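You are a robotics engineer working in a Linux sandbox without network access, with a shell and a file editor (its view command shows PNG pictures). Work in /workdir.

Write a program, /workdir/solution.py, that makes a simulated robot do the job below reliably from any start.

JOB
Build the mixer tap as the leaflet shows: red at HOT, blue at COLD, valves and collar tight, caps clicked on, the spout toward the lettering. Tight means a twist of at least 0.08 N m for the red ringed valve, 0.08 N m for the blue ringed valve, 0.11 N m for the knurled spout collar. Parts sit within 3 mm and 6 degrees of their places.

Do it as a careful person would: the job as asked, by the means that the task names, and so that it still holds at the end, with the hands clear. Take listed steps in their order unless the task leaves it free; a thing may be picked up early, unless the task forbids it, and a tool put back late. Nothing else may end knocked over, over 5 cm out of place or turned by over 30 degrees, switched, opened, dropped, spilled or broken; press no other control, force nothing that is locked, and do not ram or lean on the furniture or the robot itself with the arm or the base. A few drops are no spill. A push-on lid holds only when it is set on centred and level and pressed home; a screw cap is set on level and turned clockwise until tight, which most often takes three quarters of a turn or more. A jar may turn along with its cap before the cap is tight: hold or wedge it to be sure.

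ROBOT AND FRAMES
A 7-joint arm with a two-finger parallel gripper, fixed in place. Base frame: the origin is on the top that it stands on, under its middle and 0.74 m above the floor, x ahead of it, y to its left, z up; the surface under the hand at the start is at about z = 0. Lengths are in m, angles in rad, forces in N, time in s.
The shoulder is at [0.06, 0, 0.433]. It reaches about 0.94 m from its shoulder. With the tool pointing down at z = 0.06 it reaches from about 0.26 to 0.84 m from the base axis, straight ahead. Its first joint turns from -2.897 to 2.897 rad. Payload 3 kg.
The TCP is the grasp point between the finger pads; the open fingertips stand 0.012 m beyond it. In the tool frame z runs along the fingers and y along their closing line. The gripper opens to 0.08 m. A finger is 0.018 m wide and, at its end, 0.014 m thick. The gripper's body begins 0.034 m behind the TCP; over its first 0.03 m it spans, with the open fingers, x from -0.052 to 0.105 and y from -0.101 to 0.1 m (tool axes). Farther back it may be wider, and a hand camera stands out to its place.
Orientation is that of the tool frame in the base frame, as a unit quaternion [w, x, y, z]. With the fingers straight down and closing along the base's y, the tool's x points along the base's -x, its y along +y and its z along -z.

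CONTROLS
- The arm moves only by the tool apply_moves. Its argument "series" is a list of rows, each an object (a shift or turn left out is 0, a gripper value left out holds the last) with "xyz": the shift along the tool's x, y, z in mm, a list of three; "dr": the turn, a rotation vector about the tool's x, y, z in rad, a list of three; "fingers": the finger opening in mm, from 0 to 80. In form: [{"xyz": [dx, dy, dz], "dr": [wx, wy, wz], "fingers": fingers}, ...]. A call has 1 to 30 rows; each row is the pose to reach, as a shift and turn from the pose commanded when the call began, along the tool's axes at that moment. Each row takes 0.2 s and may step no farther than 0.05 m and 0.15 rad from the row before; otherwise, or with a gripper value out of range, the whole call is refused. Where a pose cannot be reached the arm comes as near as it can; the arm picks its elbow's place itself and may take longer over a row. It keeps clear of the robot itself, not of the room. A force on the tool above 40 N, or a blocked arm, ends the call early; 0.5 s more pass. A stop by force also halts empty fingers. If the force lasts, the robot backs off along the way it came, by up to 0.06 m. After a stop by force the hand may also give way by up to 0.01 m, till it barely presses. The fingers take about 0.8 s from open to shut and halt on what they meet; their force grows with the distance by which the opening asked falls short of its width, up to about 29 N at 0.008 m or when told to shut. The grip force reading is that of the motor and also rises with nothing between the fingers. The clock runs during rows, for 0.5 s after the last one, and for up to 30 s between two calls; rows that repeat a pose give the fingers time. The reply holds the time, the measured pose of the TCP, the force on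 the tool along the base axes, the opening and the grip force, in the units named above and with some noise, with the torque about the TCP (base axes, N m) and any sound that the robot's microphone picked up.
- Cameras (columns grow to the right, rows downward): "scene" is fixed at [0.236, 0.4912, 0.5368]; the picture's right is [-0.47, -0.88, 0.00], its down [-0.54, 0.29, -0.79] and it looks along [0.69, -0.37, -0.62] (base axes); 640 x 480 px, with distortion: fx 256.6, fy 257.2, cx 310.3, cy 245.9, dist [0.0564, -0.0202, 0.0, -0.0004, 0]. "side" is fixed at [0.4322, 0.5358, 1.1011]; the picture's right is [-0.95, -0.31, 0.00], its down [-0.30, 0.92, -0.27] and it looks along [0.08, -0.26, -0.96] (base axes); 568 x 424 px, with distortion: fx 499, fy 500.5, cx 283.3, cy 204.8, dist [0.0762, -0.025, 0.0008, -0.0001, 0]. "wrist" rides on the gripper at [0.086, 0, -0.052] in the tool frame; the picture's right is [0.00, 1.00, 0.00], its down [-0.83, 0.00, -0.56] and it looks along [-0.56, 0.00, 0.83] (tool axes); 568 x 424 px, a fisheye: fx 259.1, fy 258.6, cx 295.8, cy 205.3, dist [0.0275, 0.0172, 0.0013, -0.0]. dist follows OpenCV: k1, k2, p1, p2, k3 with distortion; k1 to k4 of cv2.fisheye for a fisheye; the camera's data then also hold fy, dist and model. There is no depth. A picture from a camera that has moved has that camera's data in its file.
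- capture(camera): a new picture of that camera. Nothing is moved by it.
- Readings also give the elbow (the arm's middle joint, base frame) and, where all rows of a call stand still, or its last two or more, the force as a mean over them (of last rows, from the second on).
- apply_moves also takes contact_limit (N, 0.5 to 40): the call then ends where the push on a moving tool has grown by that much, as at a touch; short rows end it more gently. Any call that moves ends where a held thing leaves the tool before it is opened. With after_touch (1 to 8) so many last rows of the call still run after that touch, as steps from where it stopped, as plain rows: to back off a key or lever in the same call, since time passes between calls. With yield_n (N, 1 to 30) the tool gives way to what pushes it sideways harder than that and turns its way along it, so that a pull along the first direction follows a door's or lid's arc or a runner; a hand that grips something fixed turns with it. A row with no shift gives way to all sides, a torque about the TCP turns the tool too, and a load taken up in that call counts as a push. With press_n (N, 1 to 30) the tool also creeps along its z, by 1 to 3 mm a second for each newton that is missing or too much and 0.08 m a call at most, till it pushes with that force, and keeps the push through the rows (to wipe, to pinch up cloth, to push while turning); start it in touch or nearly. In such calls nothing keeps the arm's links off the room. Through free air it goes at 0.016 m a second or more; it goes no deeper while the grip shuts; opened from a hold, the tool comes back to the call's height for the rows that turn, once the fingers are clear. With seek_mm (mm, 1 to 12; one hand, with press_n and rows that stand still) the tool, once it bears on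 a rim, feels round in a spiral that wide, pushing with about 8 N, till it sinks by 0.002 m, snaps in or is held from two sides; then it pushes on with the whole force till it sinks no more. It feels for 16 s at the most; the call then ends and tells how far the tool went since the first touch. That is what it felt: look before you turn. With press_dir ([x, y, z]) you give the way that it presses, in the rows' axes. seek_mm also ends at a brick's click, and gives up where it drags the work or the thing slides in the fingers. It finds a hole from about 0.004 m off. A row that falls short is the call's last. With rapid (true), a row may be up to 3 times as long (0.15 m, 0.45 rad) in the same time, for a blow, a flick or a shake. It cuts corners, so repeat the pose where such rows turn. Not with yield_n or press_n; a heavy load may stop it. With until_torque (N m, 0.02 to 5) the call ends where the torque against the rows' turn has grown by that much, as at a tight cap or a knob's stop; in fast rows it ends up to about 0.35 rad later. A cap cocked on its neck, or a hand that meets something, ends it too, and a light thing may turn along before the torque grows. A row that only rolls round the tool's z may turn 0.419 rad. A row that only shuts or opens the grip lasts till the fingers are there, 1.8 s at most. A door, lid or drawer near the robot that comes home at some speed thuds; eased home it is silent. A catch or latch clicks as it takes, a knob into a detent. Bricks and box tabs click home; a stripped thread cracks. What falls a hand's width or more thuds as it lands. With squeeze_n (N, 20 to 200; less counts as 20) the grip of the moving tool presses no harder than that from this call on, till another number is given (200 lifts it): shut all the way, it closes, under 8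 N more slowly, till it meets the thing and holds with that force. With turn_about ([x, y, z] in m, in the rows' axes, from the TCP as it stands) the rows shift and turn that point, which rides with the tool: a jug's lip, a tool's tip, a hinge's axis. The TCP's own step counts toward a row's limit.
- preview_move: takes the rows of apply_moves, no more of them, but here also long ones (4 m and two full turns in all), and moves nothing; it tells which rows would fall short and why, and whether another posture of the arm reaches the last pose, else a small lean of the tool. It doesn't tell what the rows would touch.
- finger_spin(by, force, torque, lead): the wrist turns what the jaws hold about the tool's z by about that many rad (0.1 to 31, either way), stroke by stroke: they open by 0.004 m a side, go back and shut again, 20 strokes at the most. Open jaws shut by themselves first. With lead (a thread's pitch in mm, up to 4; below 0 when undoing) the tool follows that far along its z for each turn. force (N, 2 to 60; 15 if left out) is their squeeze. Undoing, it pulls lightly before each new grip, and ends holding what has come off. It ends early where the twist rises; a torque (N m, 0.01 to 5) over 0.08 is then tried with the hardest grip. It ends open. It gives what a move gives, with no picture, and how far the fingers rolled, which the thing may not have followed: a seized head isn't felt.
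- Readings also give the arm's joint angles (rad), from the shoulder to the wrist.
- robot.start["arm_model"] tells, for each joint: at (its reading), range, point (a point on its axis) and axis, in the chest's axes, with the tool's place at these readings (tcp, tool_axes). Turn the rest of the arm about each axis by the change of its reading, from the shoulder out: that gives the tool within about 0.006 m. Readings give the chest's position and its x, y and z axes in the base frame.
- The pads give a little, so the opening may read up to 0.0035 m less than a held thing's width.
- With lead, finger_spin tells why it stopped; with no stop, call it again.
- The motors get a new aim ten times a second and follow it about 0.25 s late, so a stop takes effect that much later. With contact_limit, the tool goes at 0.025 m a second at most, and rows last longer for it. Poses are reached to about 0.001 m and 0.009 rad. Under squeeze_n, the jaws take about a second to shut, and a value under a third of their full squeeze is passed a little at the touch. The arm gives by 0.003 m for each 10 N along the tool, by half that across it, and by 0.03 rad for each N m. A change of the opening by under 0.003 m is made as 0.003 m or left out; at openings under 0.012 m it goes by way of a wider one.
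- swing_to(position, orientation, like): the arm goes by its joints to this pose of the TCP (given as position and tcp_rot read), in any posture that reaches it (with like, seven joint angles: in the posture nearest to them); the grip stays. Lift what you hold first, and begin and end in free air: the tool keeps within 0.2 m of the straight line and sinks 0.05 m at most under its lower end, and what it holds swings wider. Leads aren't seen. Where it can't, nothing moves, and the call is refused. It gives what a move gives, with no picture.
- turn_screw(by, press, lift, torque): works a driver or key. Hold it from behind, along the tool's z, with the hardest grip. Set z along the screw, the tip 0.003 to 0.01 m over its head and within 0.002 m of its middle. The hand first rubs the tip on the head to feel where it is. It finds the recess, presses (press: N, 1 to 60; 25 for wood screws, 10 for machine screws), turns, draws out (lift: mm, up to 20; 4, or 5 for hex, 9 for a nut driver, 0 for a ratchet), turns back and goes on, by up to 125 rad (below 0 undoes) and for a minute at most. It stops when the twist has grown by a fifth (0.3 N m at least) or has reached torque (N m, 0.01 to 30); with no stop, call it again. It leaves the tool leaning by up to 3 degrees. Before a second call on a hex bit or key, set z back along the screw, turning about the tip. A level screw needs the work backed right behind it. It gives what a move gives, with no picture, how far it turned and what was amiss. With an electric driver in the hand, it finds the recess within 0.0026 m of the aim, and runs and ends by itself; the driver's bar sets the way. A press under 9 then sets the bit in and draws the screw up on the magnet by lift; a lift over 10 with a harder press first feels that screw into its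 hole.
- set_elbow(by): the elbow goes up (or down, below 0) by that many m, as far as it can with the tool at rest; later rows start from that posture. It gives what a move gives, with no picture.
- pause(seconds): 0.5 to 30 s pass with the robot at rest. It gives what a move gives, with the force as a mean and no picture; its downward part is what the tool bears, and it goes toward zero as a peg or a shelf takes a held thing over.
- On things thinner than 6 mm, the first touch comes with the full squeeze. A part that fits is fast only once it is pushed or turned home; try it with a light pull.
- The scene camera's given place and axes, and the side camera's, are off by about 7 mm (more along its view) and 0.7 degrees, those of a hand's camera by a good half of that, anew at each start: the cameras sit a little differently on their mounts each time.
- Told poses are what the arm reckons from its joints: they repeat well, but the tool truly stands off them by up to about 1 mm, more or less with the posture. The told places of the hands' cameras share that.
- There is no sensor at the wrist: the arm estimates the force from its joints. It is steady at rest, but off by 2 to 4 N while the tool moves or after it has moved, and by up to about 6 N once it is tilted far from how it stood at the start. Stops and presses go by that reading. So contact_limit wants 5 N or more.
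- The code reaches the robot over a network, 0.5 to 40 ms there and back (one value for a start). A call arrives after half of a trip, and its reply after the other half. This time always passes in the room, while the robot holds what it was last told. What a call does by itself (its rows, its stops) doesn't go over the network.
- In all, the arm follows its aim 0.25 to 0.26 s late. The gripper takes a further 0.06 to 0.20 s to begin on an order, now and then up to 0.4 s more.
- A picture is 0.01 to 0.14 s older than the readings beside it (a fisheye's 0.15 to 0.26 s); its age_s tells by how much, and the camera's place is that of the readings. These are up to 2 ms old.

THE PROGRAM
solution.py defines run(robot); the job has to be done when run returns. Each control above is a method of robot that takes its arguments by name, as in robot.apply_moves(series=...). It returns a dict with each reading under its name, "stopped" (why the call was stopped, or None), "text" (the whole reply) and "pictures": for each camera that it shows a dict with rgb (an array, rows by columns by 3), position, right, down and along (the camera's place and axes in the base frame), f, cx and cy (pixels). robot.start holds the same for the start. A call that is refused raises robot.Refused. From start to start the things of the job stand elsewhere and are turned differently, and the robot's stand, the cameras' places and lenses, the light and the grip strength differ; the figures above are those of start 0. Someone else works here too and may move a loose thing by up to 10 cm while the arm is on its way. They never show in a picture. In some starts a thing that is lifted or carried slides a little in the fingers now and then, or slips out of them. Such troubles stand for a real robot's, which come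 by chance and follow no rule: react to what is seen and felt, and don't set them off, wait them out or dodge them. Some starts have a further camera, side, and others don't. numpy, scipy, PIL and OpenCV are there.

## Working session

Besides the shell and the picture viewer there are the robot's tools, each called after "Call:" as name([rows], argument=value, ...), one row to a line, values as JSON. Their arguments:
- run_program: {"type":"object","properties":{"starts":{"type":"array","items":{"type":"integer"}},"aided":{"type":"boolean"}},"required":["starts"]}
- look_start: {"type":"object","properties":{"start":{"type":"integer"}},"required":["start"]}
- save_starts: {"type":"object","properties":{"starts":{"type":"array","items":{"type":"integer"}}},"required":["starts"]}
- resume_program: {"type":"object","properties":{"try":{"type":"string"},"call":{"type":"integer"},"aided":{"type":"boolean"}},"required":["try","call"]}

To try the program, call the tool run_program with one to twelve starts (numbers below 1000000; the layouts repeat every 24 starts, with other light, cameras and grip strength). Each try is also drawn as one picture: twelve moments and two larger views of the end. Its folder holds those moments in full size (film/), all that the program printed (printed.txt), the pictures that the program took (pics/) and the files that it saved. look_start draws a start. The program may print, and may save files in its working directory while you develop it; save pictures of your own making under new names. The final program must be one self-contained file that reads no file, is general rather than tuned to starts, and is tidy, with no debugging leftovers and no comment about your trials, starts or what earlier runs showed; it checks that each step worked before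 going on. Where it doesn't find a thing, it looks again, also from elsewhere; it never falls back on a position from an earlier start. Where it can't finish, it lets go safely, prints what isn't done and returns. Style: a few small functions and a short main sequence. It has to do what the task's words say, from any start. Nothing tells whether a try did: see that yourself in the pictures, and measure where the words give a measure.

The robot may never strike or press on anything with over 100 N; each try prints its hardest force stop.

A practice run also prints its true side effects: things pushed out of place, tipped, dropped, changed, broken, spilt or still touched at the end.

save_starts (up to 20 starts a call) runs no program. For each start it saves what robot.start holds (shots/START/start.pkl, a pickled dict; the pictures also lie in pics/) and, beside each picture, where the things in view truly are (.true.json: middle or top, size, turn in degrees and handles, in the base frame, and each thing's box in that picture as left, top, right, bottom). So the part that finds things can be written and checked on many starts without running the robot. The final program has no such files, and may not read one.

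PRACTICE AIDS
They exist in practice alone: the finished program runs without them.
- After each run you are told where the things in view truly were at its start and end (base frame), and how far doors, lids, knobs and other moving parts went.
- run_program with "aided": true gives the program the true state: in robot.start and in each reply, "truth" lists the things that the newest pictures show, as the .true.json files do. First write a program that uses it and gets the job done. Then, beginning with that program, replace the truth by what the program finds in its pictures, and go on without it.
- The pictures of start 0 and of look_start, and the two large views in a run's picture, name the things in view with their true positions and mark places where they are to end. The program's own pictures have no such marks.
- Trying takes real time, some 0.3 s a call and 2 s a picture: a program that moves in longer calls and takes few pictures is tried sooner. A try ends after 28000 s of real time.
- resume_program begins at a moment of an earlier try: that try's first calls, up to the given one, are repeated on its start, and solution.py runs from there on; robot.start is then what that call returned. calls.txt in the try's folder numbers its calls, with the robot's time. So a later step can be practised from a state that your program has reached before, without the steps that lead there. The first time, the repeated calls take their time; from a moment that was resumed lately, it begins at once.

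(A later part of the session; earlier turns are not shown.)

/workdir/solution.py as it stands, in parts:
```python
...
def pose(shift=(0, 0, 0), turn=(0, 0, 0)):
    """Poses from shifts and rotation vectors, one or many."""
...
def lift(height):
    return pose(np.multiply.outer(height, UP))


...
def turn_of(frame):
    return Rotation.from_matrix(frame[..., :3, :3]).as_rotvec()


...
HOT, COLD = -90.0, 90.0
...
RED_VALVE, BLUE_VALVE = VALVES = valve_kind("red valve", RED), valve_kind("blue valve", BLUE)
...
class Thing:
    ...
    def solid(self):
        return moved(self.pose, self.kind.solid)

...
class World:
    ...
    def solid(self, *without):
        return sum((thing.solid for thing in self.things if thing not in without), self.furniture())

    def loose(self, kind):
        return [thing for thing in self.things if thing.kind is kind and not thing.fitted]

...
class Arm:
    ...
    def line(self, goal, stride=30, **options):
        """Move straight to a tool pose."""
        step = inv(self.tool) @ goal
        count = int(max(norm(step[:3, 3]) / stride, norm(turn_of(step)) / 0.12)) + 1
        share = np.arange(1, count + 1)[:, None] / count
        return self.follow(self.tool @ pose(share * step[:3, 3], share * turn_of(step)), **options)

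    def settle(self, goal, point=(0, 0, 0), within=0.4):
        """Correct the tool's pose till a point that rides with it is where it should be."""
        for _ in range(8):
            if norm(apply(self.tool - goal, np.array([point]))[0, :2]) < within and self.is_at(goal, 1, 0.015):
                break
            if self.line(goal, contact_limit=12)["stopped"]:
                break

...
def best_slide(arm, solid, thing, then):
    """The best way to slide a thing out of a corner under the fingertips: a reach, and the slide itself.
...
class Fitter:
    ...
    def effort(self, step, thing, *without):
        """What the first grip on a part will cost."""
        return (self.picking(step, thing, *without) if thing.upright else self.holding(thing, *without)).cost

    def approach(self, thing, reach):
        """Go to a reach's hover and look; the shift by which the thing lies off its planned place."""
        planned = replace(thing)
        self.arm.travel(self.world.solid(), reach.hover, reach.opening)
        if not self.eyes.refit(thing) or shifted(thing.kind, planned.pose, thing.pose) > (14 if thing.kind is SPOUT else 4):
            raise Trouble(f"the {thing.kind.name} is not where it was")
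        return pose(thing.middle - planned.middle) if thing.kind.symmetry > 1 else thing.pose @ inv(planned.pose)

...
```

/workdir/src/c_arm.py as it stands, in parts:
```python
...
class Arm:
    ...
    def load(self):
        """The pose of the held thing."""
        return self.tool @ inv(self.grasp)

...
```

```bash
cd /workdir && cat src/e_eyes.py src/x_rec.py; cat tmp/dig.py; cat tmp/calls.py; ls runs | tail -15
```

```text
class Eyes:
    """Keeps what is known of the room up to date, through the hand's camera."""

    AROUND = [(-270, 120), (-270, -130), (0, -190), (270, -130), (270, 120), (0, 190)]

    def __init__(self, arm, world):
        self.arm, self.world = arm, world
        self.mount, self.green = np.eye(4), table_hue(arm.robot.start["pictures"]["wrist"]["rgb"])

    def look(self):
        self.arm.wait()
        data = self.arm.robot.capture(camera="wrist")["pictures"]["wrist"]
        if self.green is None:
            self.green = table_hue(data["rgb"])
        return Picture(data, self.mount, 0 if self.green is None else self.green, self.arm.width)

    def look_at(self, point, range_, **wishes):
        """A list with a picture of a point, or an empty one if the camera can't be brought there."""
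        try:
            view_from(self.arm, self.world, point, range_, **wishes)
        except Trouble:
            return []
        return [self.look()]

    def on_tap(self, x, y, z=0.0):
        return apply(self.world.tap, np.array([[x, y, z]]))[0]

    def find_tap(self):
        """Find the tap, and with it the camera's true seat on the hand; the pictures taken of it."""
        arm, world = self.arm, self.world
        above = pose(arm.tool[:3, 3] * [0.9, 0.9, 0] + 380 * UP)
        for heading in np.pi * np.array([1, 0.5, 0, 1.5, 1.25, 0.75, 0.25]):
            world.tap = spot_tap(self.look())
            if world.tap is not None:
                break
            arm.travel(world.solid(), above @ spin(heading) @ leaning(-20), opening=80)
        else:
            raise Trouble("the tap is nowhere to be seen")
        world.things = [Thing(SPOUT, world.tap @ pose(SPOUT_HOLE))]
        world.leaflet = world.tap @ pose((-110, 190, 0))
        inward, pictures = np.arctan2(*world.tap[1::-1, 3]) + np.pi, []
        for x, heading in ((0, -1.6), (-50, -0.2), (50, 1.5), (0, 3.0)):
            pictures += self.look_at(self.on_tap(x, 20, 40), 190, heading=inward + heading)
        world.tap, self.mount = calibrate(pictures, world.tap)
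        world.things = [Thing(SPOUT, world.tap @ pose(SPOUT_HOLE))]
        for picture in pictures:
            picture.pose = picture.told @ self.mount
        return pictures

    def find_all(self):
        pictures = self.find_tap() + self.tour()
        leaflet = spot_leaflet(pictures, self.world.tap)
        if leaflet is not None:
            self.world.leaflet = leaflet
        self.update(pictures)

    def tour(self, spread=1.0, heading=None):
        """Pictures of the table all round the tap."""
        return sum((self.look_at(self.on_tap(x * spread, min(y * spread, 190)), 270, heading=heading) for x, y in self.AROUND), [])

    def update(self, pictures):
        """Correct the loose things that some pictures show, forget those that are gone and add new ones."""
        world = self.world
        for thing in [thing for thing in world.things if not thing.fitted and thing.kind is not SPOUT]:
            solid, tops = world.solid(thing), thing.points[thing.points[:, 2] > thing.middle[2]]
            views = [picture for picture in pictures if picture.shows(tops, solid).mean() > 0.6
                     and norm(picture.eye - thing.middle) < min(1.4 * picture.eye[2], 400)]
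            if views:
                close = min(norm(picture.eye - thing.middle) for picture in views) < 230
                seen = recognise(views, thing, world.upset, solid) if close else polish(views, thing, solid)
                print("DBG now", thing.kind.name, thing.rank, "is", seen.kind.name, seen.rank, round(seen.score, 2)) if (seen.kind, seen.rank) != (thing.kind, thing.rank) else 0
                thing.kind, thing.pose, thing.score = seen.kind, seen.pose, seen.score
                if seen.score < LIKELY:
                    print("DBG gone", thing.kind.name, np.round(thing.middle), round(seen.score, 2))
                    world.things.remove(thing)
        for thing in sort_out(pictures, world):
            if thing.score > SURE or sum(other.kind is thing.kind for other in world.things) < (2 if thing.kind in PAIRS else 1):
                print("DBG new", thing.kind.name, np.round(thing.middle), round(thing.score, 2))
                world.things.append(thing)

    def search(self, kind, attempt):
        """Look all over for a part of a kind, farther out and from other sides with each attempt."""
        world = self.world
        world.upset.add(kind)
        heading = 2.0 * attempt if attempt else None
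        self.update(self.look_at(self.arm.tool[:3, 3] * [1, 1, 0], 270) + self.tour(1 + 0.2 * attempt, heading))
        if not world.loose(kind):
            world.things += search_tops(sum((self.look_at(self.on_tap(x, y, 40), 200, heading=heading)
                                             for x, y in grid((-100, 100), (-45, 90))), []), world, kind)

    def refit(self, thing):
        """Correct a thing's pose from where the hand stands; whether it is there, for all that can be seen."""
        picture, solid = self.look(), self.world.solid(thing)
        seen = polish([picture], thing, solid)
        print("DBG refit", thing.kind.name, round(seen.score, 2), np.round(seen.middle - thing.middle, 1))
        if seen.score > LIKELY:
            thing.pose, thing.score = seen.pose, seen.score
        return seen.score > LIKELY or picture.shows(thing.points, solid).mean() < 0.5

    def spout_guesses(self):
        """Where the spout may be: where it was, or else where it seems to have fallen."""
        yield from self.world.loose(SPOUT)
        for attempt in range(3):
            heading = 2.0 * attempt if attempt else None
            near = sum((self.look_at(self.on_tap(x, 50, 170), 250, heading=heading) for x in (190, -20)), [])
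            yield from spot_spout(near, self.world)
            yield from spot_spout(self.tour(1 + 0.2 * attempt, heading), self.world)

    def find_spout(self):
        """The spout, just seen from above and from aside."""
        world = self.world
        for spout in self.spout_guesses():
            world.forget(SPOUT)
            solid, middle = world.solid(), apply(spout.pose, np.array([[50, 0, 120]]))[0]
            world.things.append(spout)
            above = self.look_at(middle, 220, subject=spout)
            avoid = [middle + 180 * UP + side * spout.pose[:3, 0] for side in (-124, 0, 124)]
            for _ in range(2):
                aside = self.look_at(middle, 220, subject=spout, slant=0.6, avoid=avoid)
                seen = polish(above + aside, spout, solid)
                print("DBG spout", round(seen.score, 2), [round(match([p], SPOUT, seen.pose, solid)[0], 2) for p in above + aside], np.round(seen.middle), np.round(seen.middle - spout.middle, 1))
                if min(seen.score, match(aside, SPOUT, seen.pose, solid)[0] + 0.03) > SURE:
                    spout.pose = seen.pose
                    return spout
                avoid += [view.eye for view in aside]
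            world.forget(SPOUT)
        raise Trouble("the spout is nowhere to be seen")

    def spout_in_hand(self, hover):
        """Correct the spout's grasp somewhere near a hover where the bare table is behind its flange."""
        arm, solid = self.arm, self.world.solid()
        shifts = level_shifts(200, 40)
        tools = pose(shifts) @ hover
        eyes, flanges = (tools @ CAMERA)[:, :3, 3], (tools @ inv(arm.grasp) @ lift(30))[:, :3, 3]
        sights = flanges + np.linspace(0, 1, 8)[:, None, None] * (flanges - eyes) * flanges[:, 2:] / (eyes - flanges)[:, 2:]
        costs = arm.costs(solid, tools, arm.width) + tightness(gap(solid, apply(tools @ inv(arm.grasp), SPOUT.points)), 20)
        costs += norm(shifts, axis=1) / 100 + (45 - distance(solid, sights, 45).min(0)) / 3
        for _ in range(3):
            index = costs.argmin()
            arm.travel(solid, tools[index])
            if self.in_hand(self.look()):
                break
            costs += 10 * (norm(shifts - shifts[index], axis=1) < 60)

    def in_hand(self, picture):
        """Correct the grasp for how the held part sits in the fingers; whether the picture told that."""
        arm, kind = self.arm, self.arm.held.kind
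        if kind is SPOUT and abs(arm.grasp[1, 1]) > 0.7:
            grasp, score = spot_flange(picture, arm.tool, arm.grasp)
        else:
            grasp, score = spot_held(picture, kind, arm.tool, arm.grasp, self.world.solid())
        print("DBG hand", round(score, 2), np.round((inv(grasp) - inv(arm.grasp))[:3, 3], 1), np.round(np.degrees(turn_of(inv(grasp) @ arm.grasp)), 1))
        clear = score > (LIKELY if shifted(kind, inv(grasp), inv(arm.grasp)) < 3 else SURE)
        if clear:
            arm.grasp = grasp
        return clear

    def aim(self, picture):
        """The tap's pose as a picture has it, which makes up for the arm's own errors in that posture."""
        world, arm = self.world, self.arm
        held = moved(arm.load, arm.held.kind.solid) if arm.held else []
        parts = [(thing.kind, inv(world.tap) @ thing.pose) for thing in world.things if thing.fitted]

        def lines(view, tap):
            solid = moved(tap @ inv(world.tap), world.solid()) + held
            marks = np.vstack([FIXTURE_LINES] + [apply(place, kind.lines(apply(inv(tap @ place), view.eye[None])[0]))
                                                 for kind, place in parts])
            return marks[view.shows(apply(tap, marks[:, 0]), solid)]

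        pivot = pose(arm.tool[:3, 3] * [1, 1, 0] + 70 * UP)
        tap = refine([picture], lines, world.tap, pivot, [1.5, 1.5, 1, 0.002, 0.002, 0.003], (4, 2, 1.5))
        print("DBG aim", np.round((tap @ inv(world.tap) @ pivot - pivot)[:3, 3], 1))
        return pose((tap @ inv(world.tap) @ pivot - pivot)[:3, 3]) @ world.tap

    def height_of(self, thing):
        """How far a part stands above the pose that it should have on the tap (infinite if it isn't there)."""
        pictures, solid, heights, scores = [self.look()], self.world.solid(thing), np.arange(-3, 16, 0.5), []
        for picture in pictures:
            place = self.aim(picture) @ inv(self.world.tap) @ thing.pose
            scores.append(match([picture], thing.kind, place, solid, np.outer(heights, UP), painted=thing.kind in VALVES + CAPS))
            score = np.mean(scores, axis=0)
            height = heights[score.argmax()] if score.max() > LIKELY else np.inf
            print("DBG height", heights[score.argmax()], round(score.max(), 2))
            if height > 1.7 and len(pictures) < 3:
                pictures += self.look_at(thing.middle, 120, subject=thing, avoid=[seen.eye for seen in pictures], slant=0.6)
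        return height


_run = run
def run(robot):
    import pickle, time, traceback, sys, io
    log=[]; calls=[]; t0=time.process_time(); n=[0]
    class Rec:
        def __init__(s): s.start=robot.start; s.Refused=robot.Refused; s.last=robot.start
        def __getattr__(s,name):
            f=getattr(robot,name)
            def g(**k):
                o=f(**k); n[0]+=1
                if name=='capture':
                    fr=sys._getframe(1); tag=[]; E=fr.f_locals.get('self')
                    while fr and len(tag)<5: tag.append(fr.f_code.co_name); fr=fr.f_back
                    st=None
                    if hasattr(E,'world'):
                        a,w=E.arm,E.world; st=dict(tool=a.tool,width=a.width,held=a.held and a.held.kind.name,grasp=a.grasp,tap=w.tap,leaflet=w.leaflet,mount=E.mount,green=E.green,things=[(t.kind.name,t.pose,t.fitted,t.score) for t in w.things],joints=a.joints)
                    log.append(dict(last={a:s.last[a] for a in('position','tcp_rot','width','clock')},truth=o.get('truth'),cam=k['camera'],tag=tag,state=st,call=n[0]))
                    sys.stdout.write(f'[{len(log)-1}]')
                elif 'position' in o:
                    s.last=o; calls.append((n[0],name,{a:b for a,b in k.items() if a!='series'},len(k.get('series',[])),np.round(1000*np.array(o['position']),1),o['contact_force'],o['width'],o['stopped'],o.get('heard'),o['joint angles'],sys._getframe(1).f_code.co_name+'<'+sys._getframe(2).f_code.co_name+'<'+sys._getframe(3).f_code.co_name+'<'+sys._getframe(4).f_code.co_name))
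                    if o.get('heard') and o['heard']!='snap' or (o['stopped'] and name=='apply_moves' and 'as much as was asked' not in o['stopped']): print('DBG event',name,'call',n[0],o['clock'],o.get('heard'),(o['stopped'] or '')[:90],np.round(1000*np.array(o['position'])))
                return o
            return g
    out=sys.stdout; sys.stdout=buf=io.StringIO()
    try: _run(Rec())
    except Exception: traceback.print_exc(file=buf)
    try:
        o=robot.capture(camera='scene'); print('DBG end',[(t['name'].split()[-1],t['tilt'],t['yaw'],round(1000*t['foot_top_z'][0])) for t in o.get('truth') or []])
    except Exception: pass
    pickle.dump({a:b for a,b in robot.start.items() if a not in('pictures','truth')},open('start.pkl','wb')) if 'arm_model' in robot.start else None
    sys.stdout=out; open('log.txt','w').write(buf.getvalue()); pickle.dump(log,open('log.pkl','wb')); pickle.dump(calls,open('calls.pkl','wb'))
    L=[l.split(']')[-1] if l.startswith('[') else l for l in buf.getvalue().splitlines() if 'DBG' not in l]
    print('\n'.join(L[-4:])[-400:], '| cpu',round(time.process_time()-t0))
import sys,re,glob,numpy as np
def nums(s): return np.array([float(x) for x in re.findall(r'-?\d+\.?\d*',s)])
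for pat in sys.argv[1:]:
  for d in sorted(glob.glob(f'/workdir/runs/{pat}*')):
    out=[]; cur='';k=''; shown=None
    for l in open(d+'/log.txt').read().splitlines():
        m=re.match(r'((\[\d+\])*)(.*)',l); k=m.group(2) or k; l=m.group(3).replace('DBG ','')
        if l.startswith('=='): cur=l[3:].rsplit('.',1)[0]; continue
        w=l.split(' ')[0]; n=nums(re.sub(r'\(.*','',l)); show=True
        if w=='hand': show=n[0]<.35 or np.linalg.norm(n[1:4])>7 or np.linalg.norm(n[4:7])>8
        elif w=='foot': show=n[2]>2.5; l=f'miss {n[0]},{n[1]},{n[2]} t{n[3]:.0f}'
        elif w=='aim': show=np.linalg.norm(n)>3
        elif w=='height': show=abs(n[0])>1.7 or n[1]<.4
        elif w=='refit': show=n[0]<.33; l=f'refit {n[0]}'
        elif w=='found': show=n[0]<.4
        elif w=='plan': show=len(n) and n.min()>12
        elif w=='grip': show=not -6<n[0]-n[1]<2.5; l=l.split('cost')[0]
        elif w=='spin': show='None' not in l and 'torque asked' not in l
        elif w=='heard': show='snap' not in l
        elif w in('new','gone','elbow','laid','The'): show=False
        elif w=='spout': show=n[0]<.5
        elif w=='slide': show=n[0]>9 if len(n) else True
        elif w=='slid': show=np.linalg.norm(n[:2]-n[3:5])>5
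        elif w=='swivel': show=abs(n[0])>1.7 and n[3]>-50; l=l[:14]
        elif w=='seek': l=l[:22]
        elif w=='event': show='it sank' not in l; l=re.sub(r'stopped in row \d+: the |\(the readings.*af|; the commanded.*one','',l)
        elif w=='end':
            T=eval(l[4:]); l='end '+str([t for t in T if t[1]>2 or t[0]=='spout'])
        if show:
            if shown!=cur: out.append('\n >'+cur+':'); shown=cur
            out.append(k+re.sub(r'\s+',' ',l).replace('apply_moves ','').replace('Trying again: the','!')[:130]+';')
    print('##',d.split('/')[-1],' '.join(out))
import sys,pickle,glob,numpy as np
d=sorted(glob.glob(f'/workdir/runs/*{sys.argv[1]}'))[-1]; a,b=int(sys.argv[2]),int(sys.argv[3])
for c in pickle.load(open(d+'/calls.pkl','rb')):
    if a<=c[0]<=b: print(c[0],c[1][:6],c[2] or '',c[3],c[4],np.round(c[5]).astype(int),round(c[6]*1000,1),(c[7] or '')[8:60],c[8] or '',np.round(c[9],1) if len(sys.argv)>4 else '',c[10].replace('follow<',''))
045_start97
045_start98
045_start99
046_start107
046_start108
046_start109
046_start110
046_start111
046_start112
046_start113
046_start114
046_start115
046_start116
046_start117
046_start118
```

```bash
cd /workdir && python3 tmp/calls.py 046_start107 44 54; echo; python3 tmp/calls.py 046_start108 78 88; echo; python3 tmp/calls.py 046_start109 79 88; echo; python3 tmp/calls.py 046_start114 49 58;  echo; python3 tmp/calls.py 046_start118 40 49; grep -h "slid " runs/04[56]*/log.txt
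```

```text
44 apply_ {'contact_limit': 12} 1 [519.2 318.7  29.9] [-1 -4 17] 54.8    do<line<settle
45 apply_ {'contact_limit': 12} 1 [519.1 318.8  29.6] [-1 -6 23] 55.0    do<line<settle
46 apply_ {'contact_limit': 12} 1 [519.1 318.8  29.7] [ 2 -5 26] 55.1    do<line<settle
47 apply_ {'contact_limit': 12} 1 [519.  318.7  29.8] [ 1 -5 30] 55.1    do<line<settle
48 apply_ {'contact_limit': 12} 1 [519.  319.   29.6] [ 2 -8 36] 55.5    do<line<settle
49 apply_ {'contact_limit': 12} 1 [518.9 319.1  29.5] [ 4 -7 39] 55.7    do<line<settle
50 apply_ {'contact_limit': 12} 1 [519.7 318.8  29.8] [ 0 -1  4] 54.2 in row 1: the force on the tool passed its limit at    do<line<settle
51 apply_  2 [519.2 319.5  30.2] [0 0 1] 68.0    do<fingers<recover<build
52 apply_  2 [518.9 318.7  58.8] [0 0 2] 68.0    do<line<recover
53 pause {'seconds': 0.5} 0 [518.9 318.9  58.7] [0 0 2] 68.0    do<wait<fit<build
54 apply_  4 [570.2 310.4 107.8] [-1  1  1] 68.0    do<pass_through<travel

78 pause {'seconds': 0.5} 0 [347.9 255.2  73.7] [ 1  1 -1] 0.0    do<wait<look<refit
80 apply_ {'contact_limit': 12} 2 [347.1 254.3  39.2] [0 2 0] 0.0    do<line<settle
81 apply_ {'contact_limit': 12} 1 [348.1 254.9  39.3] [0 2 1] 0.0    do<line<settle
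82 apply_ {'contact_limit': 5} 8 [348.4 255.4  34.3] [0 1 0] 0.0 in row 6: the force on the tool changed by as much a   do<line<slide
83 apply_  1 [348.4 255.   34.1] [1 0 7] 0.0    do<line<slide
84 apply_ {'contact_limit': 16} 4 [353.3 257.4  34.5] [0 1 1] 7.9 in row 4: the force on the tool passed its limit at    do<line<slide
85 apply_  2 [353.1 257.5  34.4] [1 1 0] 22.1    do<fingers<recover<build
86 apply_  2 [353.1 257.7  64. ] [ 1  2 -1] 22.1    do<line<recover
87 pause {'seconds': 0.5} 0 [353.  257.7  63.8] [ 0  2 -1] 22.1    do<wait<fit<build
88 apply_  4 [374.6 323.4 108.1] [1 1 0] 22.1    do<pass_through<travel

79 apply_  5 [ 588.3 -119.6   74.4] [ 1 -3  0] 0.0    do<pass_through<travel
80 pause {'seconds': 0.5} 0 [ 588.2 -119.6   74.2] [ 0 -1  1] 0.0    do<wait<look<refit
82 apply_ {'contact_limit': 12} 2 [ 588.1 -118.7   39.9] [0 0 1] 0.0    do<line<settle
83 apply_ {'contact_limit': 5} 8 [ 587.8 -118.9   33.4] [ 2 -1  1] 0.0 in row 5: the force on the tool changed by as much a   do<line<slide
84 apply_  1 [ 588.  -118.9   33.4] [-1  1 10] 0.0    do<line<slide
85 apply_ {'contact_limit': 16} 11 [ 602.2 -114.9   33.6] [0 0 0] 0.0 in row 5: the force on the tool passed its limit at    do<line<slide
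86 apply_  2 [ 602.2 -114.8   33.6] [1 1 0] 13.9    do<fingers<recover<build
87 apply_  2 [ 602.5 -114.7   63.7] [ 0  0 -1] 13.9    do<line<recover
88 pause {'seconds': 0.5} 0 [ 602.6 -114.8   63.6] [ 0  0 -1] 13.9    do<wait<fit<build

49 set_el {'by': np.float64(0.015917046889299173)} 0 [403.1 501.3  73.5] [ 2 -2  1] 0.0    do<raise_elbow<travel<approach
50 pause {'seconds': 0.5} 0 [402.6 501.2  73. ] [ 1 -2  0] 0.0    do<wait<look<refit
52 apply_ {'contact_limit': 12} 2 [402.5 500.8  38.9] [ 1 -1  0] 0.0    do<line<settle
53 apply_ {'contact_limit': 5} 8 [403.1 501.5  33.1] [ 0 -1 -1] 0.0 in row 6: the force on the tool changed by as much a   do<line<slide
54 apply_  1 [403.3 501.8  33. ] [-1 -3  6] 0.0    do<line<slide
55 apply_ {'contact_limit': 16} 12 [401.9 521.2  33.1] [1 1 0] 0.0 in row 6: the force on the tool passed its limit at    do<line<slide
56 apply_  2 [401.9 521.1  33.2] [1 0 0] 14.0    do<fingers<recover<build
57 apply_  2 [402.7 520.8  63.2] [ 1  0 -1] 14.0    do<line<recover
58 pause {'seconds': 0.5} 0 [402.6 520.9  63.1] [ 1  0 -1] 14.0    do<wait<fit<build

40 set_el {'by': np.float64(0.019254230617388204)} 0 [637.6  54.6  73.1] [ 0  0 -1] 0.0    do<raise_elbow<travel<approach
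41 pause {'seconds': 0.5} 0 [637.5  54.6  73. ] [ 0  0 -1] 0.0    do<wait<look<refit
43 apply_ {'contact_limit': 12} 2 [637.3  54.   38.8] [0 1 0] 0.0    do<line<settle
44 apply_ {'contact_limit': 5} 8 [637.1  53.5  33.7] [1 0 0] 0.0 in row 5: the force on the tool changed by as much a   do<line<slide
45 apply_  1 [637.2  53.5  33.7] [-3  0  8] 0.0    do<line<slide
46 apply_ {'contact_limit': 16} 18 [657.4  75.5  33.5] [0 1 2] 0.0 in row 9: the force on the tool passed its limit at    do<line<slide
47 apply_  2 [658.2  74.7  33.6] [1 0 0] 14.0    do<fingers<recover<build
48 apply_  2 [657.7  74.4  63. ] [ 0 -1 -1] 14.0    do<line<recover
49 pause {'seconds': 0.5} 0 [657.9  74.7  63. ] [ 0 -1 -1] 14.0    do<wait<fit<build
DBG slid [-17.1  23.7  -1.8] [-16.5  22.4   0. ]
DBG slid [1.7 0.  0. ] [ 0.1 -0.2  0. ]
DBG slid [  1.2 -98.7  -0.4] [   0. -100.    0.]
DBG slid [0.6 1.  0.4] [-0.1  0.1  0. ]
DBG slid [-7.7  9.4  0.5] [-8.5  8.6  0. ]
DBG slid [  1.4 -98.6  -1.7] [   0. -100.    0.]
DBG slid [ 70.  -69.8   0.7] [ 70.7 -70.7   0. ]
DBG slid [-10.4  -3.7   0.6] [-11.   -4.6   0. ]
DBG slid [-5.4 -7.4  0.1] [-7.3 -8.6  0. ]
DBG slid [13.5  5.6 -0.2] [12.   5.7  0. ]
DBG slid [ 4.9 -1.  -0.2] [ 3.7 -2.6  0. ]
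DBG slid [ 92.4 -38.1   0.8] [ 92.4 -38.4   0. ]
DBG slid [0.9 0.6 0.2] [0. 0. 0.]
DBG slid [-10.3   9.5   0.5] [-70.7  70.7   0. ]
DBG slid [ 49.2 -49.1   0.2] [ 49.5 -49.5   0. ]
DBG slid [-70.3  70.3  -1.9] [-70.7  70.7   0. ]
```

```bash
cd /workdir && python3 - <<'E'
import pickle,glob
for r,cs in (('046_start108',[84]),('046_start109',[85]),('046_start114',[55,85,86]),('046_start118',[46])):
    for c in pickle.load(open(f'runs/{r}/calls.pkl','rb')):
        if c[0] in cs: print(r,c[0],c[7])
E
ls runs/046_start109; grep -n "^ *8[3-6]\b" runs/046_start109/calls.txt | cut -c1-400; python3 tmp/calls.py 046_start114 78 90; grep -h -B3 -A6 "passed its" runs/046_start109/log.txt | cut -c1-200
```

```text
046_start108 84 stopped in row 4: the force on the tool passed its limit at 40 N (the readings are from after the stop); the commanded pose is now the measured one
046_start109 85 stopped in row 5: the force on the tool passed its limit at 40 N (the readings are from after the stop); the commanded pose is now the measured one
046_start114 55 stopped in row 6: the force on the tool passed its limit at 40 N (the readings are from after the stop); the commanded pose is now the measured one
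046_start114 85 stopped in row 6: the force on the tool passed its limit at 40 N (the readings are from after the stop); the commanded pose is now the measured one
046_start114 86 stopped in row 1: the force on the tool passed its limit at 40 N (the readings are from after the stop); the commanded pose is now the measured one
046_start118 46 stopped in row 9: the force on the tool passed its limit at 40 N (the readings are from after the stop); the commanded pose is now the measured one
calls.pkl
calls.txt
film
film.png
log.pkl
log.txt
pics
printed.txt
solution.py
start.pkl
83:83 227.1 s apply_moves
84:84 227.8 s apply_moves
85:85 229.3 s apply_moves
86:86 230.4 s apply_moves
78 apply_  2 [348.4 440.7 118.9] [ 2 -1 -1] 0.0    do<fingers<travel<approach
79 apply_  5 [403.9 519.3  73. ] [ 2 -1  0] 0.0    do<pass_through<travel
80 pause {'seconds': 0.5} 0 [404.  519.4  72.8] [ 2 -1  0] 0.0    do<wait<look<refit
82 apply_ {'contact_limit': 12} 2 [403.  519.4  39.1] [1 0 1] 0.0    do<line<settle
83 apply_ {'contact_limit': 5} 8 [403.9 519.6  33. ] [1 0 0] 0.0 in row 6: the force on the tool changed by as much a   do<line<slide
84 apply_  1 [404.  519.8  33. ] [ 0 -2  6] 0.0    do<line<slide
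85 apply_ {'contact_limit': 16} 7 [404.  535.9  33.3] [-1  1  2] 0.0 in row 6: the force on the tool passed its limit at    do<line<slide
86 apply_  2 [403.9 535.6  33.3] [0 0 1] 6.2 in row 1: the force on the tool passed its limit at    do<fingers<recover<build
87 apply_  1 [403.8 535.5  62.7] [ 0 -1  1] 6.2    do<line<recover
88 pause {'seconds': 0.5} 0 [403.8 535.8  62.8] [-1 -1  1] 6.2    do<wait<fit<build
89 apply_  6 [348.7 495.  119.8] [ 0 -1  0] 6.2    do<pass_through<travel
90 apply_  2 [348.6 495.2 119.7] [ 0 -1  0] 80.1    do<fingers<travel<view_from
DBG plan inf inf
DBG slide plan 2.1
[19]DBG refit blue valve 0.55 [0.7 0.6 0. ]
DBG event apply_moves call 85 229.3 None stopped in row 5: the force on the tool passed its limit at 40 N (the readings are from af [ 602. -115.   34.]
Trying again: the hand met something
DBG == blue valve at COLD 232.5
[20]DBG gone blue valve [ 594. -124.   10.] 0.0
DBG new blue valve [ 606. -120.   10.] 0.58
DBG found blue valve 0.0 [ 594. -124.   10.] 0
[21][22]DBG found blue valve 0.63 [ 606. -120.   10.] 0
```

```bash
cd /workdir && cat tmp/tr.py tmp/res.py; for r in 046_start108 046_start109 046_start114 046_start118; do grep -n "slide plan\|passed its\|slid \|found .* valve" runs/$r/log.txt | cut -c1-150| head -12; done
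```

```text
"""tr.py RUN NAME: truth of a thing over the captures (changes only)"""
from st import *
R=Run(sys.argv[1]); last={}
for k,l in enumerate(R.log):
    for i,t in enumerate([t for t in l['truth'] or [] if sys.argv[2] in t['name']]):
        c=np.round(np.array(t['centre'])*1000); key=t['name']
        if not any(norm(c-o[0])<3 and abs(t['tilt']-o[1])<4 for o in last.get(key,[])[-2:]):
            print(k,t['name'],c,'tilt',t['tilt'],'yaw',t['yaw']); last.setdefault(key,[]).append((c,t['tilt']))
"""res.py RUN K [code]: build a solution.py that goes on from capture K of RUN"""
import sys,pickle,base64,glob,os,numpy as np
run,k=sys.argv[1],int(sys.argv[2]); code=sys.argv[3] if len(sys.argv)>3 else ''
if os.path.exists(code): code=open(code).read()
d=sorted(glob.glob(f'/workdir/runs/*{run}'))[-1]; s=int(d.split('start')[-1])
log=pickle.load(open(d+'/log.pkl','rb')); st=log[k]['state']
start=pickle.load(open(d+'/start.pkl' if os.path.exists(d+'/start.pkl') else f'/workdir/shots/{s%24}/start.pkl','rb'))
keep={a:start[a] for a in('arm_model','chest position','chest axes')}
def plain(o):
    if isinstance(o,np.ndarray): return o.tolist()
    if isinstance(o,np.generic): return o.item()
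    if isinstance(o,dict): return {a:plain(b) for a,b in o.items()}
    if isinstance(o,(list,tuple)): return [plain(b) for b in o]
    return o
src=''.join(open(f'/workdir/src/{n}.py').read() for n in 'a_geo b_model c_arm d_plan e_pic e_see e_eyes f_job'.split())
src+=f'''
def run(robot):
    st,keep={plain(st)!r},{plain(keep)!r}
    robot.start={{**robot.start,**robot.pause(seconds=0.5),**keep,'pictures':robot.capture(camera='wrist')['pictures']}}
    KIND={{k.name:k for k in globals().values() if isinstance(k,Kind)}}
    F=Fitter(robot); a,w,E=F.arm,F.world,F.eyes; A=np.array
    E.mount,E.green,w.tap,w.leaflet=A(st['mount']),A(st['green']),A(st['tap']),A(st['leaflet'])
    w.things=[Thing(KIND[n],A(p),f,sc) for n,p,f,sc in st['things']]
    if st['held']: a.grasp=A(st['grasp']); a.held=Thing(KIND[st['held']],a.load); a.held_width=a.width
    STEP={{str(s):s for g in STAGES for s in g}}
    done=lambda s:any(t.fitted and t.kind is s.kind and abs((inv(w.tap)@t.pose)[0,3]-s.x)<20 for t in w.things)
    stages=[[s for s in g if not done(s)] for g in STAGES]
    def go(n=9):
        for g in [g for g in stages if g][:n]: F.build(g)
'''+''.join('    '+l+'\n' for l in (code or 'go()').splitlines())
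open('/workdir/solution.py','w').write(src+open('/workdir/src/x_rec.py').read())
print(d.split('/')[-1],'call',log[k]['call']+log[0].get('base',0),log[k]['tag'])
12:[11]DBG found blue valve 0.66 [394. 260.  27.] 1
27:[18][19]DBG found red valve 0.61 [347. 258.  10.] 0
29:DBG slide plan 5.9
31:DBG event apply_moves call 84 221.7 None stopped in row 4: the force on the tool passed its limit at 40 N (the readings are from af [353. 257.  34.
36:DBG found red valve 0.23 [351. 259.  10.] 0
37:[22][23]DBG found red valve 0.64 [354. 260.  10.] 0
39:DBG slide plan 5.8
41:DBG slid [0.9 0.6 0.2] [0. 0. 0.]
42:[25][26]DBG found red valve 0.63 [354. 260.  10.] 0
50:[30][31]DBG found red valve 0.63 [509. -23.  11.] 0
124:DBG slide plan 5.3
126:DBG slid [-10.3   9.5   0.5] [-70.7  70.7   0. ]
14:[11]DBG found red valve 0.64 [660. -89.  10.] 0
29:[18]DBG found blue valve 0.62 [ 593. -125.   10.] 0
31:DBG slide plan 2.1
33:DBG event apply_moves call 85 229.3 None stopped in row 5: the force on the tool passed its limit at 40 N (the readings are from af [ 602. -115.   
38:DBG found blue valve 0.0 [ 594. -124.   10.] 0
39:[21][22]DBG found blue valve 0.63 [ 606. -120.   10.] 0
46:[26][27]DBG found blue valve 0.62 [536. 360.  11.] 0
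13:[11]DBG found blue valve 0.61 [414. 468.  21.] 1
17:[12]DBG found red valve 0.56 [403. 501.  10.] 0
19:[13]DBG slide plan 5.0
22:DBG event apply_moves call 55 103.9 None stopped in row 6: the force on the tool passed its limit at 40 N (the readings are from af [402. 521.  33.
27:[16]DBG found blue valve 0.65 [414. 468.  21.] 1
32:[18]DBG found red valve 0.61 [404. 519.  10.] 0
34:[19]DBG slide plan 3.9
36:DBG event apply_moves call 85 160.1 None stopped in row 6: the force on the tool passed its limit at 40 N (the readings are from af [404. 536.  33.
38:DBG event apply_moves call 86 160.9 None stopped in row 1: the force on the tool passed its limit at 40 N (the readings are from af [404. 536.  33.
42:[22]DBG found blue valve 0.64 [414. 468.  21.] 1
46:[23][24]DBG found red valve 0.58 [404. 532.  10.] 0
54:[27][28]DBG found blue valve 0.65 [414. 468.  20.] 1
13:[11]DBG found red valve 0.61 [638.  54.  10.] 0
15:DBG slide plan 3.1
18:DBG event apply_moves call 46 95.3 None stopped in row 9: the force on the tool passed its limit at 40 N (the readings are from af [657.  76.  34.]
23:DBG found blue valve 0.58 [632. -73.  10.] 0
31:[16]DBG found red valve 0.62 [656.  71.  10.] 0
38:[20][21]DBG found red valve 0.65 [404. 241.  11.] 0
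53:[28][29]DBG found blue valve 0.62 [684. -52.  10.] 0
60:[33][34]DBG found blue valve 0.62 [395. 227.  11.] 0
```

```bash
cd /workdir && cat > tmp/c6.py <<'E'
v=w.loose(BLUE_VALVE)[0]
print('axis',np.round(v.pose[:3,2],2),'tool',np.round(a.tool[:3,:3],2).tolist())
reach,move=best_slide(a,w.solid(v),v,lambda s:F.effort(STEP['blue valve at COLD'],s,v))
print('move',np.round((move@reach.tool-reach.tool)[:3,3],1),np.round(turn_of(move),2),np.round(reach.tool[:3,:3],2).tolist())
shift=F.approach(v,reach); tool=shift@reach.tool
a.settle(lift(6)@tool,within=0.7)
a.line(lift(-9)@tool,stride=2,contact_limit=5)
r=a.line(lift(-3)@a.tool); print(np.round(a.tool[:3,3],1),r['contact_force'])
d=(move@tool-tool)[:3,3]; d/=norm(d)
for i in range(10):
    try: r=a.line(pose(3*d)@a.tool,stride=1)
    except Trouble as t: print(t); break
    t=[t for t in robot.capture(camera='scene')['truth'] if 'blue' in t['name'] and 'valve' in t['name']]
    print(np.round(a.tool[:3,3],1),np.round(r['contact_force']),round(a.width,1),[(np.round(1000*np.array(x['centre']),1).tolist(),x['tilt'],x['yaw']) for x in t])
E
python3 tmp/res.py 046_start109 18 tmp/c6.py; sed -i "s/L\[-4:\])\[-400:\]/L[-24:])[-2400:]/" solution.py
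```

```text
046_start109 call 77 ['look', 'look_at', 'find', 'fetch', 'fit']
```

Call:
resume_program(try="046_start109", call=77, aided=true)

```text
start 109: the program ran to its end; ended at 239 s after 30 calls; force stops 0; side effects: cold valve is still touched; picture: runs/047_start109/film.png
truly, at the start (base frame, m): valve shroud middle [0.424, 0.312, 0.012], turned -42.0 degrees; cross handle middle [0.712, 0.217, 0.009], turned 8.0 degrees; valve shroud middle [0.361, 0.14, 0.012], turned 141.0 degrees; cross handle middle [0.261, 0.073, 0.009], turned -9.0 degrees; spout bush middle [0.628, 0.293, 0.02], turned 74.0 degrees; swan neck spout middle [0.452, -0.192, 0.106], turned -45.0 degrees; red ringed valve middle [0.657, -0.083, 0.011], turned -149.0 degrees; red handle cap middle [0.698, 0.041, 0.007], turned -179.0 degrees; blue ringed valve middle [0.602, -0.122, 0.011], turned 111.0 degrees; blue handle cap middle [0.38, -0.155, 0.007], turned -165.0 degrees; knurled spout collar middle [0.278, -0.139, 0.014], turned 61.0 degrees; leaflet middle [0.776, -0.149, 0.133], turned -132.0 degrees
truly, at the end (base frame, m): valve shroud middle [0.424, 0.312, 0.012], turned -42.0 degrees; cross handle middle [0.712, 0.217, 0.009], turned 8.0 degrees; valve shroud middle [0.361, 0.14, 0.012], turned 141.0 degrees; cross handle middle [0.261, 0.073, 0.009], turned -9.0 degrees; spout bush middle [0.628, 0.293, 0.02], turned 74.0 degrees; swan neck spout middle [0.452, -0.192, 0.106], turned -45.0 degrees; red ringed valve middle [0.573, 0.12, 0.089], turned -29.0 degrees; red handle cap middle [0.698, 0.041, 0.007], turned -179.0 degrees; blue ringed valve middle [0.628, -0.113, 0.01], turned 111.0 degrees; blue handle cap middle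 [0.38, -0.155, 0.007], turned -165.0 degrees; knurled spout collar middle [0.278, -0.139, 0.014], turned 61.0 degrees; leaflet middle [0.776, -0.149, 0.133], turned -132.0 degrees

move [39.9 14.7  0. ] [0.  0.  0.4] [[-0.7, 0.71, -0.09], [0.7, 0.71, 0.09], [0.12, 0.0, -0.99]]










 | cpu 2
```

```bash
cd /workdir && cat runs/047_start109/log.txt
```

```text
[0]axis [0.93 0.36 0.  ] tool [[-0.69, 0.71, 0.17], [0.69, 0.71, -0.18], [-0.25, -0.0, -0.97]]
move [39.9 14.7  0. ] [0.  0.  0.4] [[-0.7, 0.71, -0.09], [0.7, 0.71, 0.09], [0.12, 0.0, -0.99]]
[1]DBG refit blue valve 0.55 [0.9 0.7 0. ]
[ 589.2 -118.7   33.7] [-3.2, -0.9, 12.0]
[2][ 591.1 -118.8   33.6] [-4. -1. 10.] 0.0 [([604.0, -122.0, 10.0], 90, 111.0)]
[3][ 594.2 -118.    33.7] [-3. -2.  8.] 0.0 [([607.0, -122.0, 10.0], 91, 111.0)]
[4][ 596.5 -116.7   33.6] [-3. -3.  7.] 0.0 [([609.0, -121.0, 10.0], 91, 111.0)]
[5][ 600.1 -115.9   33.6] [-3. -3.  6.] 0.0 [([612.0, -120.0, 10.0], 90, 111.0)]
[6][ 602.7 -114.4   33.6] [-2. -3.  7.] 0.0 [([615.0, -118.0, 10.0], 90, 111.0)]
[7][ 605.3 -112.9   33.4] [-2. -2.  8.] 0.0 [([618.0, -117.0, 10.0], 90, 111.0)]
[8][ 608.7 -112.    33.6] [-2. -3.  8.] 0.0 [([621.0, -116.0, 10.0], 90, 111.0)]
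[9][ 610.5 -111.4   33.7] [-2. -4.  8.] 0.0 [([623.0, -115.0, 10.0], 91, 111.0)]
[10][ 613.8 -110.3   33.6] [-2. -3.  8.] 0.0 [([626.0, -114.0, 10.0], 90, 111.0)]
[11][ 616.3 -109.3   33.7] [-3. -2.  8.] 0.0 [([628.0, -113.0, 10.0], 90, 111.0)]
DBG end [('shroud', 0, -42.0, 0), ('handle', 0, 8.0, 0), ('shroud', 0, 141.0, 0), ('handle', 0, -9.0, 0), ('bush', 0, 74.0, 0), ('spout', 1, -45.0, 4), ('valve', 0, -29.0, 54), ('cap', 0, -179.0, 0), ('valve', 90, 111.0, 0), ('cap', 0, -165.0, 0), ('collar', 0, 61.0, 0), ('leaflet', 0, -132.0, 0)]
```

```bash
cd /workdir && cat > tmp/c6.py <<'E'
v=w.loose(BLUE_VALVE)[0]
reach,move=best_slide(a,w.solid(v),v,lambda s:F.effort(STEP['blue valve at COLD'],s,v))
shift=F.approach(v,reach); tool=shift@reach.tool; move=shift@move@inv(shift)
def truth():
    return [(np.round(1000*np.array(x['centre']),1).tolist(),x['tilt'],x['yaw']) for x in robot.capture(camera='scene')['truth'] if 'blue' in x['name'] and 'valve' in x['name']]
off=tool[:3,3]-np.array(truth()[0][0])
d=(move@tool-tool)[:3,3]; d/=norm(d)
for i,(stride,press,opt) in enumerate([(4,3,dict(contact_limit=16))]*4+[(4,3,{})]*2+[(1.5,3,dict(contact_limit=16))]*4+[(4,1.8,dict(contact_limit=16))]*4):
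    t=pose(np.array(truth()[0][0])+off-tool[:3,3])@tool
    a.line(lift(12)@t)
    a.settle(lift(6)@t,within=0.7)
    a.line(lift(-9)@t,stride=2,contact_limit=5)
    r=a.line(lift(-press)@a.tool); p0=a.tool[:3,3].copy(); f0=r['contact_force']; b=truth()
    try: r=a.line(pose(35*d*(-1)**i)@a.tool,stride=stride,**opt); s=r['stopped'] and r['stopped'][:60]
    except Trouble as tr: s='FORCE'
    c=truth()
    print('RES',stride,press,bool(opt),np.round(f0),np.round(a.tool[:3,3]-p0,1),np.round(np.array(c[0][0])-b[0][0]),c[0][1:],np.round(r['contact_force']),s)
    a.line(lift(15)@a.tool)
E
python3 tmp/res.py 046_start109 18 tmp/c6.py
```

```text
046_start109 call 77 ['look', 'look_at', 'find', 'fetch', 'fit']
```

Call:
resume_program(try="046_start109", call=77, aided=true)

```text
start 109: the program ran to its end; ended at 264 s after 63 calls; force stops 2, the hardest at 54 N; side effects: none; picture: runs/048_start109/film.png
truly, at the start (base frame, m): valve shroud middle [0.424, 0.312, 0.012], turned -42.0 degrees; cross handle middle [0.712, 0.217, 0.009], turned 8.0 degrees; valve shroud middle [0.361, 0.14, 0.012], turned 141.0 degrees; cross handle middle [0.261, 0.073, 0.009], turned -9.0 degrees; spout bush middle [0.628, 0.293, 0.02], turned 74.0 degrees; swan neck spout middle [0.452, -0.192, 0.106], turned -45.0 degrees; red ringed valve middle [0.657, -0.083, 0.011], turned -149.0 degrees; red handle cap middle [0.698, 0.041, 0.007], turned -179.0 degrees; blue ringed valve middle [0.602, -0.122, 0.011], turned 111.0 degrees; blue handle cap middle [0.38, -0.155, 0.007], turned -165.0 degrees; knurled spout collar middle [0.278, -0.139, 0.014], turned 61.0 degrees; leaflet middle [0.776, -0.149, 0.133], turned -132.0 degrees
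truly, at the end (base frame, m): valve shroud middle [0.424, 0.312, 0.012], turned -42.0 degrees; cross handle middle [0.712, 0.217, 0.009], turned 8.0 degrees; valve shroud middle [0.361, 0.14, 0.012], turned 141.0 degrees; cross handle middle [0.261, 0.073, 0.009], turned -9.0 degrees; spout bush middle [0.628, 0.293, 0.02], turned 74.0 degrees; swan neck spout middle [0.452, -0.192, 0.106], turned -45.0 degrees; red ringed valve middle [0.573, 0.12, 0.089], turned -29.0 degrees; red handle cap middle [0.698, 0.041, 0.007], turned -179.0 degrees; blue ringed valve middle [0.57, -0.139, 0.011], turned 111.0 degrees; blue handle cap middle [0.38, -0.155, 0.007], turned -165.0 degrees; knurled spout collar middle [0.278, -0.139, 0.014], turned 61.0 degrees; leaflet middle [0.776, -0.149, 0.133], turned -132.0 degrees
           ~~~~~~~~~~~^^^^^^^^^^^^^^^^^^^^^^^^^^^^^^^^^^^^^^^^^^^^^^^^^^^^^^^^^^^^^^^^^^^^^^^^^
  File "solution.py", line 520, in follow
    raise Trouble("the hand met something")
<run_path>.Trouble: the hand met something | cpu 2
```

```bash
cd /workdir && grep -o "RES.*" runs/048_start109/log.txt
```

```text
RES 4 3 True [-2.  0.  9.] [16.6  5.9  0. ] [16.  5.  0.] (90, 111.0) [ 1. -1.  2.] stopped in row 6: the force on the tool changed by as much a
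RES 4 3 True [-2. -0.  9.] [-31.3 -11.8   0.2] [-31. -12.   1.] (90, 111.0) [5. 1. 6.] None
RES 4 3 True [-1. -2.  7.] [32.5 12.5 -0.3] [32. 12.  0.] (90, 112.0) [-3. -1.  9.] None
RES 4 3 True [-2. -0.  9.] [-31.3 -12.8   0.1] [-31. -13.   0.] (90, 111.0) [4. 0. 7.] None
RES 4 3 False [-2.  0.  9.] [2.5 0.3 0. ] [3. 0. 0.] (90, 111.0) [-2.  0.  9.] FORCE
RES 4 3 False [-1. -0.  9.] [-24.9 -14.    0. ] [-20.  -9.   0.] (90, 111.0) [18. -3. -3.] None
```

```bash
cd /workdir && python3 - <<'E'
s=open('tmp/c6.py').read()
s=s.replace("[(4,3,dict(contact_limit=16))]*4+[(4,3,{})]*2+[(1.5,3,dict(contact_limit=16))]*4+[(4,1.8,dict(contact_limit=16))]*4","[(1.5,3,dict(contact_limit=16))]*8+[(4,1.5,dict(contact_limit=16))]*8+[(1.5,1.5,dict(contact_limit=16))]*8")
s=s.replace("pose(35*d*(-1)**i)@a.tool","pose(35*d*(1 if np.dot(np.array(b[0][0])-home,d)<17 else -1))@a.tool").replace("d=(move@","home=np.array(truth()[0][0])\nd=(move@")
s=s.replace("    a.line(lift(15)@a.tool)","    with contextlib.suppress(Trouble): a.line(lift(15)@a.tool)")
open('tmp/c6.py','w').write(s)
E
python3 tmp/res.py 046_start109 18 tmp/c6.py
```

```text
046_start109 call 77 ['look', 'look_at', 'find', 'fetch', 'fit']
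```

Call:
resume_program(try="046_start109", call=77, aided=true)

```text
start 109: the program ran to its end; ended at 454 s after 249 calls; force stops 1, the hardest at 40 N; side effects: none; picture: runs/049_start109/film.png
truly, at the start (base frame, m): valve shroud middle [0.424, 0.312, 0.012], turned -42.0 degrees; cross handle middle [0.712, 0.217, 0.009], turned 8.0 degrees; valve shroud middle [0.361, 0.14, 0.012], turned 141.0 degrees; cross handle middle [0.261, 0.073, 0.009], turned -9.0 degrees; spout bush middle [0.628, 0.293, 0.02], turned 74.0 degrees; swan neck spout middle [0.452, -0.192, 0.106], turned -45.0 degrees; red ringed valve middle [0.657, -0.083, 0.011], turned -149.0 degrees; red handle cap middle [0.698, 0.041, 0.007], turned -179.0 degrees; blue ringed valve middle [0.602, -0.122, 0.011], turned 111.0 degrees; blue handle cap middle [0.38, -0.155, 0.007], turned -165.0 degrees; knurled spout collar middle [0.278, -0.139, 0.014], turned 61.0 degrees; leaflet middle [0.776, -0.149, 0.133], turned -132.0 degrees
truly, at the end (base frame, m): valve shroud middle [0.424, 0.312, 0.012], turned -42.0 degrees; cross handle middle [0.712, 0.217, 0.009], turned 8.0 degrees; valve shroud middle [0.361, 0.14, 0.012], turned 141.0 degrees; cross handle middle [0.261, 0.073, 0.009], turned -9.0 degrees; spout bush middle [0.628, 0.293, 0.02], turned 74.0 degrees; swan neck spout middle [0.452, -0.192, 0.106], turned -45.0 degrees; red ringed valve middle [0.573, 0.12, 0.089], turned -29.0 degrees; red handle cap middle [0.698, 0.041, 0.007], turned -179.0 degrees; blue ringed valve middle [0.615, -0.133, 0.011], turned 121.0 degrees; blue handle cap middle [0.38, -0.155, 0.007], turned -165.0 degrees; knurled spout collar middle [0.278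, -0.139, 0.014], turned 61.0 degrees; leaflet middle [0.776, -0.149, 0.133], turned -132.0 degrees
 None
 None
 None
 None | cpu 3
```

```bash
cd /workdir && grep -o "RES.*" runs/049_start109/log.txt
```

```text
RES 1.5 3 True [-2.  1.  9.] [33.4 11.8  0. ] [33. 11.  0.] (90, 111.0) [-1. -2.  6.] None
RES 1.5 3 True [-2. -0.  8.] [-31.5 -11.5   0. ] [-31. -11.   1.] (89, 111.0) [4. 1. 7.] None
RES 1.5 3 True [-1. -1.  9.] [32.3 11.6  0. ] [32. 11.  0.] (90, 111.0) [-3. -2.  8.] None
RES 1.5 3 True [-4.  0.  9.] [-31.8 -12.4   0. ] [-31. -12.   1.] (90, 111.0) [4. 0. 5.] None
RES 1.5 3 True [-2.  2. 10.] [33.4 11.9  0. ] [33. 12.  0.] (90, 111.0) [-0. -2.  6.] None
RES 1.5 3 True [-1. -0.  8.] [-31.6 -12.3   0.1] [-32. -12.   1.] (90, 111.0) [4. 1. 6.] None
RES 1.5 3 True [-2.  1.  8.] [32.7 11.  -0.3] [32. 11.  0.] (90, 112.0) [-3. -2.  7.] None
RES 1.5 3 True [ 0. -0.  8.] [-31.5 -12.2   0.1] [-31. -12.   1.] (89, 112.0) [5. 1. 6.] None
RES 4 1.5 True [-1. -0.  6.] [33.5 11.7 -0.2] [28.  9.  0.] (90, 112.0) [-1. -2.  5.] None
RES 4 1.5 True [ 1. -2.  4.] [-32.2 -12.4   0.1] [-32. -12.   0.] (90, 112.0) [3. 0. 4.] None
RES 4 1.5 True [ 0. -2.  3.] [2.1 0.  0.2] [1. 0. 0.] (90, 112.0) [ 0. -2.  3.] FORCE
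RES 4 1.5 True [ 2. -0.  2.] [32.6 11.2  0.8] [20.  7.  0.] (100, 113.0) [-1. -2.  6.] None
RES 4 1.5 True [-1. -0.  6.] [-32.  -12.2   0.1] [-29. -12.   0.] (90, 114.0) [4. 1. 5.] None
RES 4 1.5 True [-1. -0.  4.] [32.7 11.6  0.2] [17.  5.  0.] (101, 117.0) [-4. -2.  6.] None
RES 4 1.5 True [-1. -1.  3.] [32.5 11.9  0. ] [27.  9.  0.] (90, 118.0) [-2. -4.  7.] None
RES 4 1.5 True [-0.  0.  3.] [-31.7 -11.6   0. ] [-27. -10.   1.] (90, 119.0) [ 4. -0.  4.] None
RES 1.5 1.5 True [ 1. -0.  3.] [32.4 10.7 -0.2] [32. 10.  0.] (90, 119.0) [-2. -2.  6.] None
RES 1.5 1.5 True [ 0. -1.  3.] [-31.4 -11.9   0.1] [-31. -12.   1.] (90, 119.0) [ 3. -1.  3.] None
RES 1.5 1.5 True [-2. -0.  4.] [32.  12.4  0. ] [31. 11.  0.] (90, 119.0) [-2. -4.  3.] None
RES 1.5 1.5 True [-0.  0.  2.] [-31.6 -11.9   0.3] [-29. -11.   1.] (90, 121.0) [ 5. -1.  5.] None
RES 1.5 1.5 True [-0. -0.  3.] [32.8 11.9 -0.1] [32. 12.  0.] (90, 121.0) [-3. -4.  6.] None
RES 1.5 1.5 True [-0. -1.  4.] [-32.3 -12.4   0. ] [-32. -13.   0.] (90, 121.0) [4. 0. 1.] None
RES 1.5 1.5 True [-0. -2.  4.] [32.6 11.9  0. ] [33. 12.  0.] (90, 121.0) [-2. -3.  4.] None
RES 1.5 1.5 True [ 1. -1.  4.] [-31.7 -11.8   0.3] [-32. -12.   0.] (90, 121.0) [ 4. -1.  2.] None
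```

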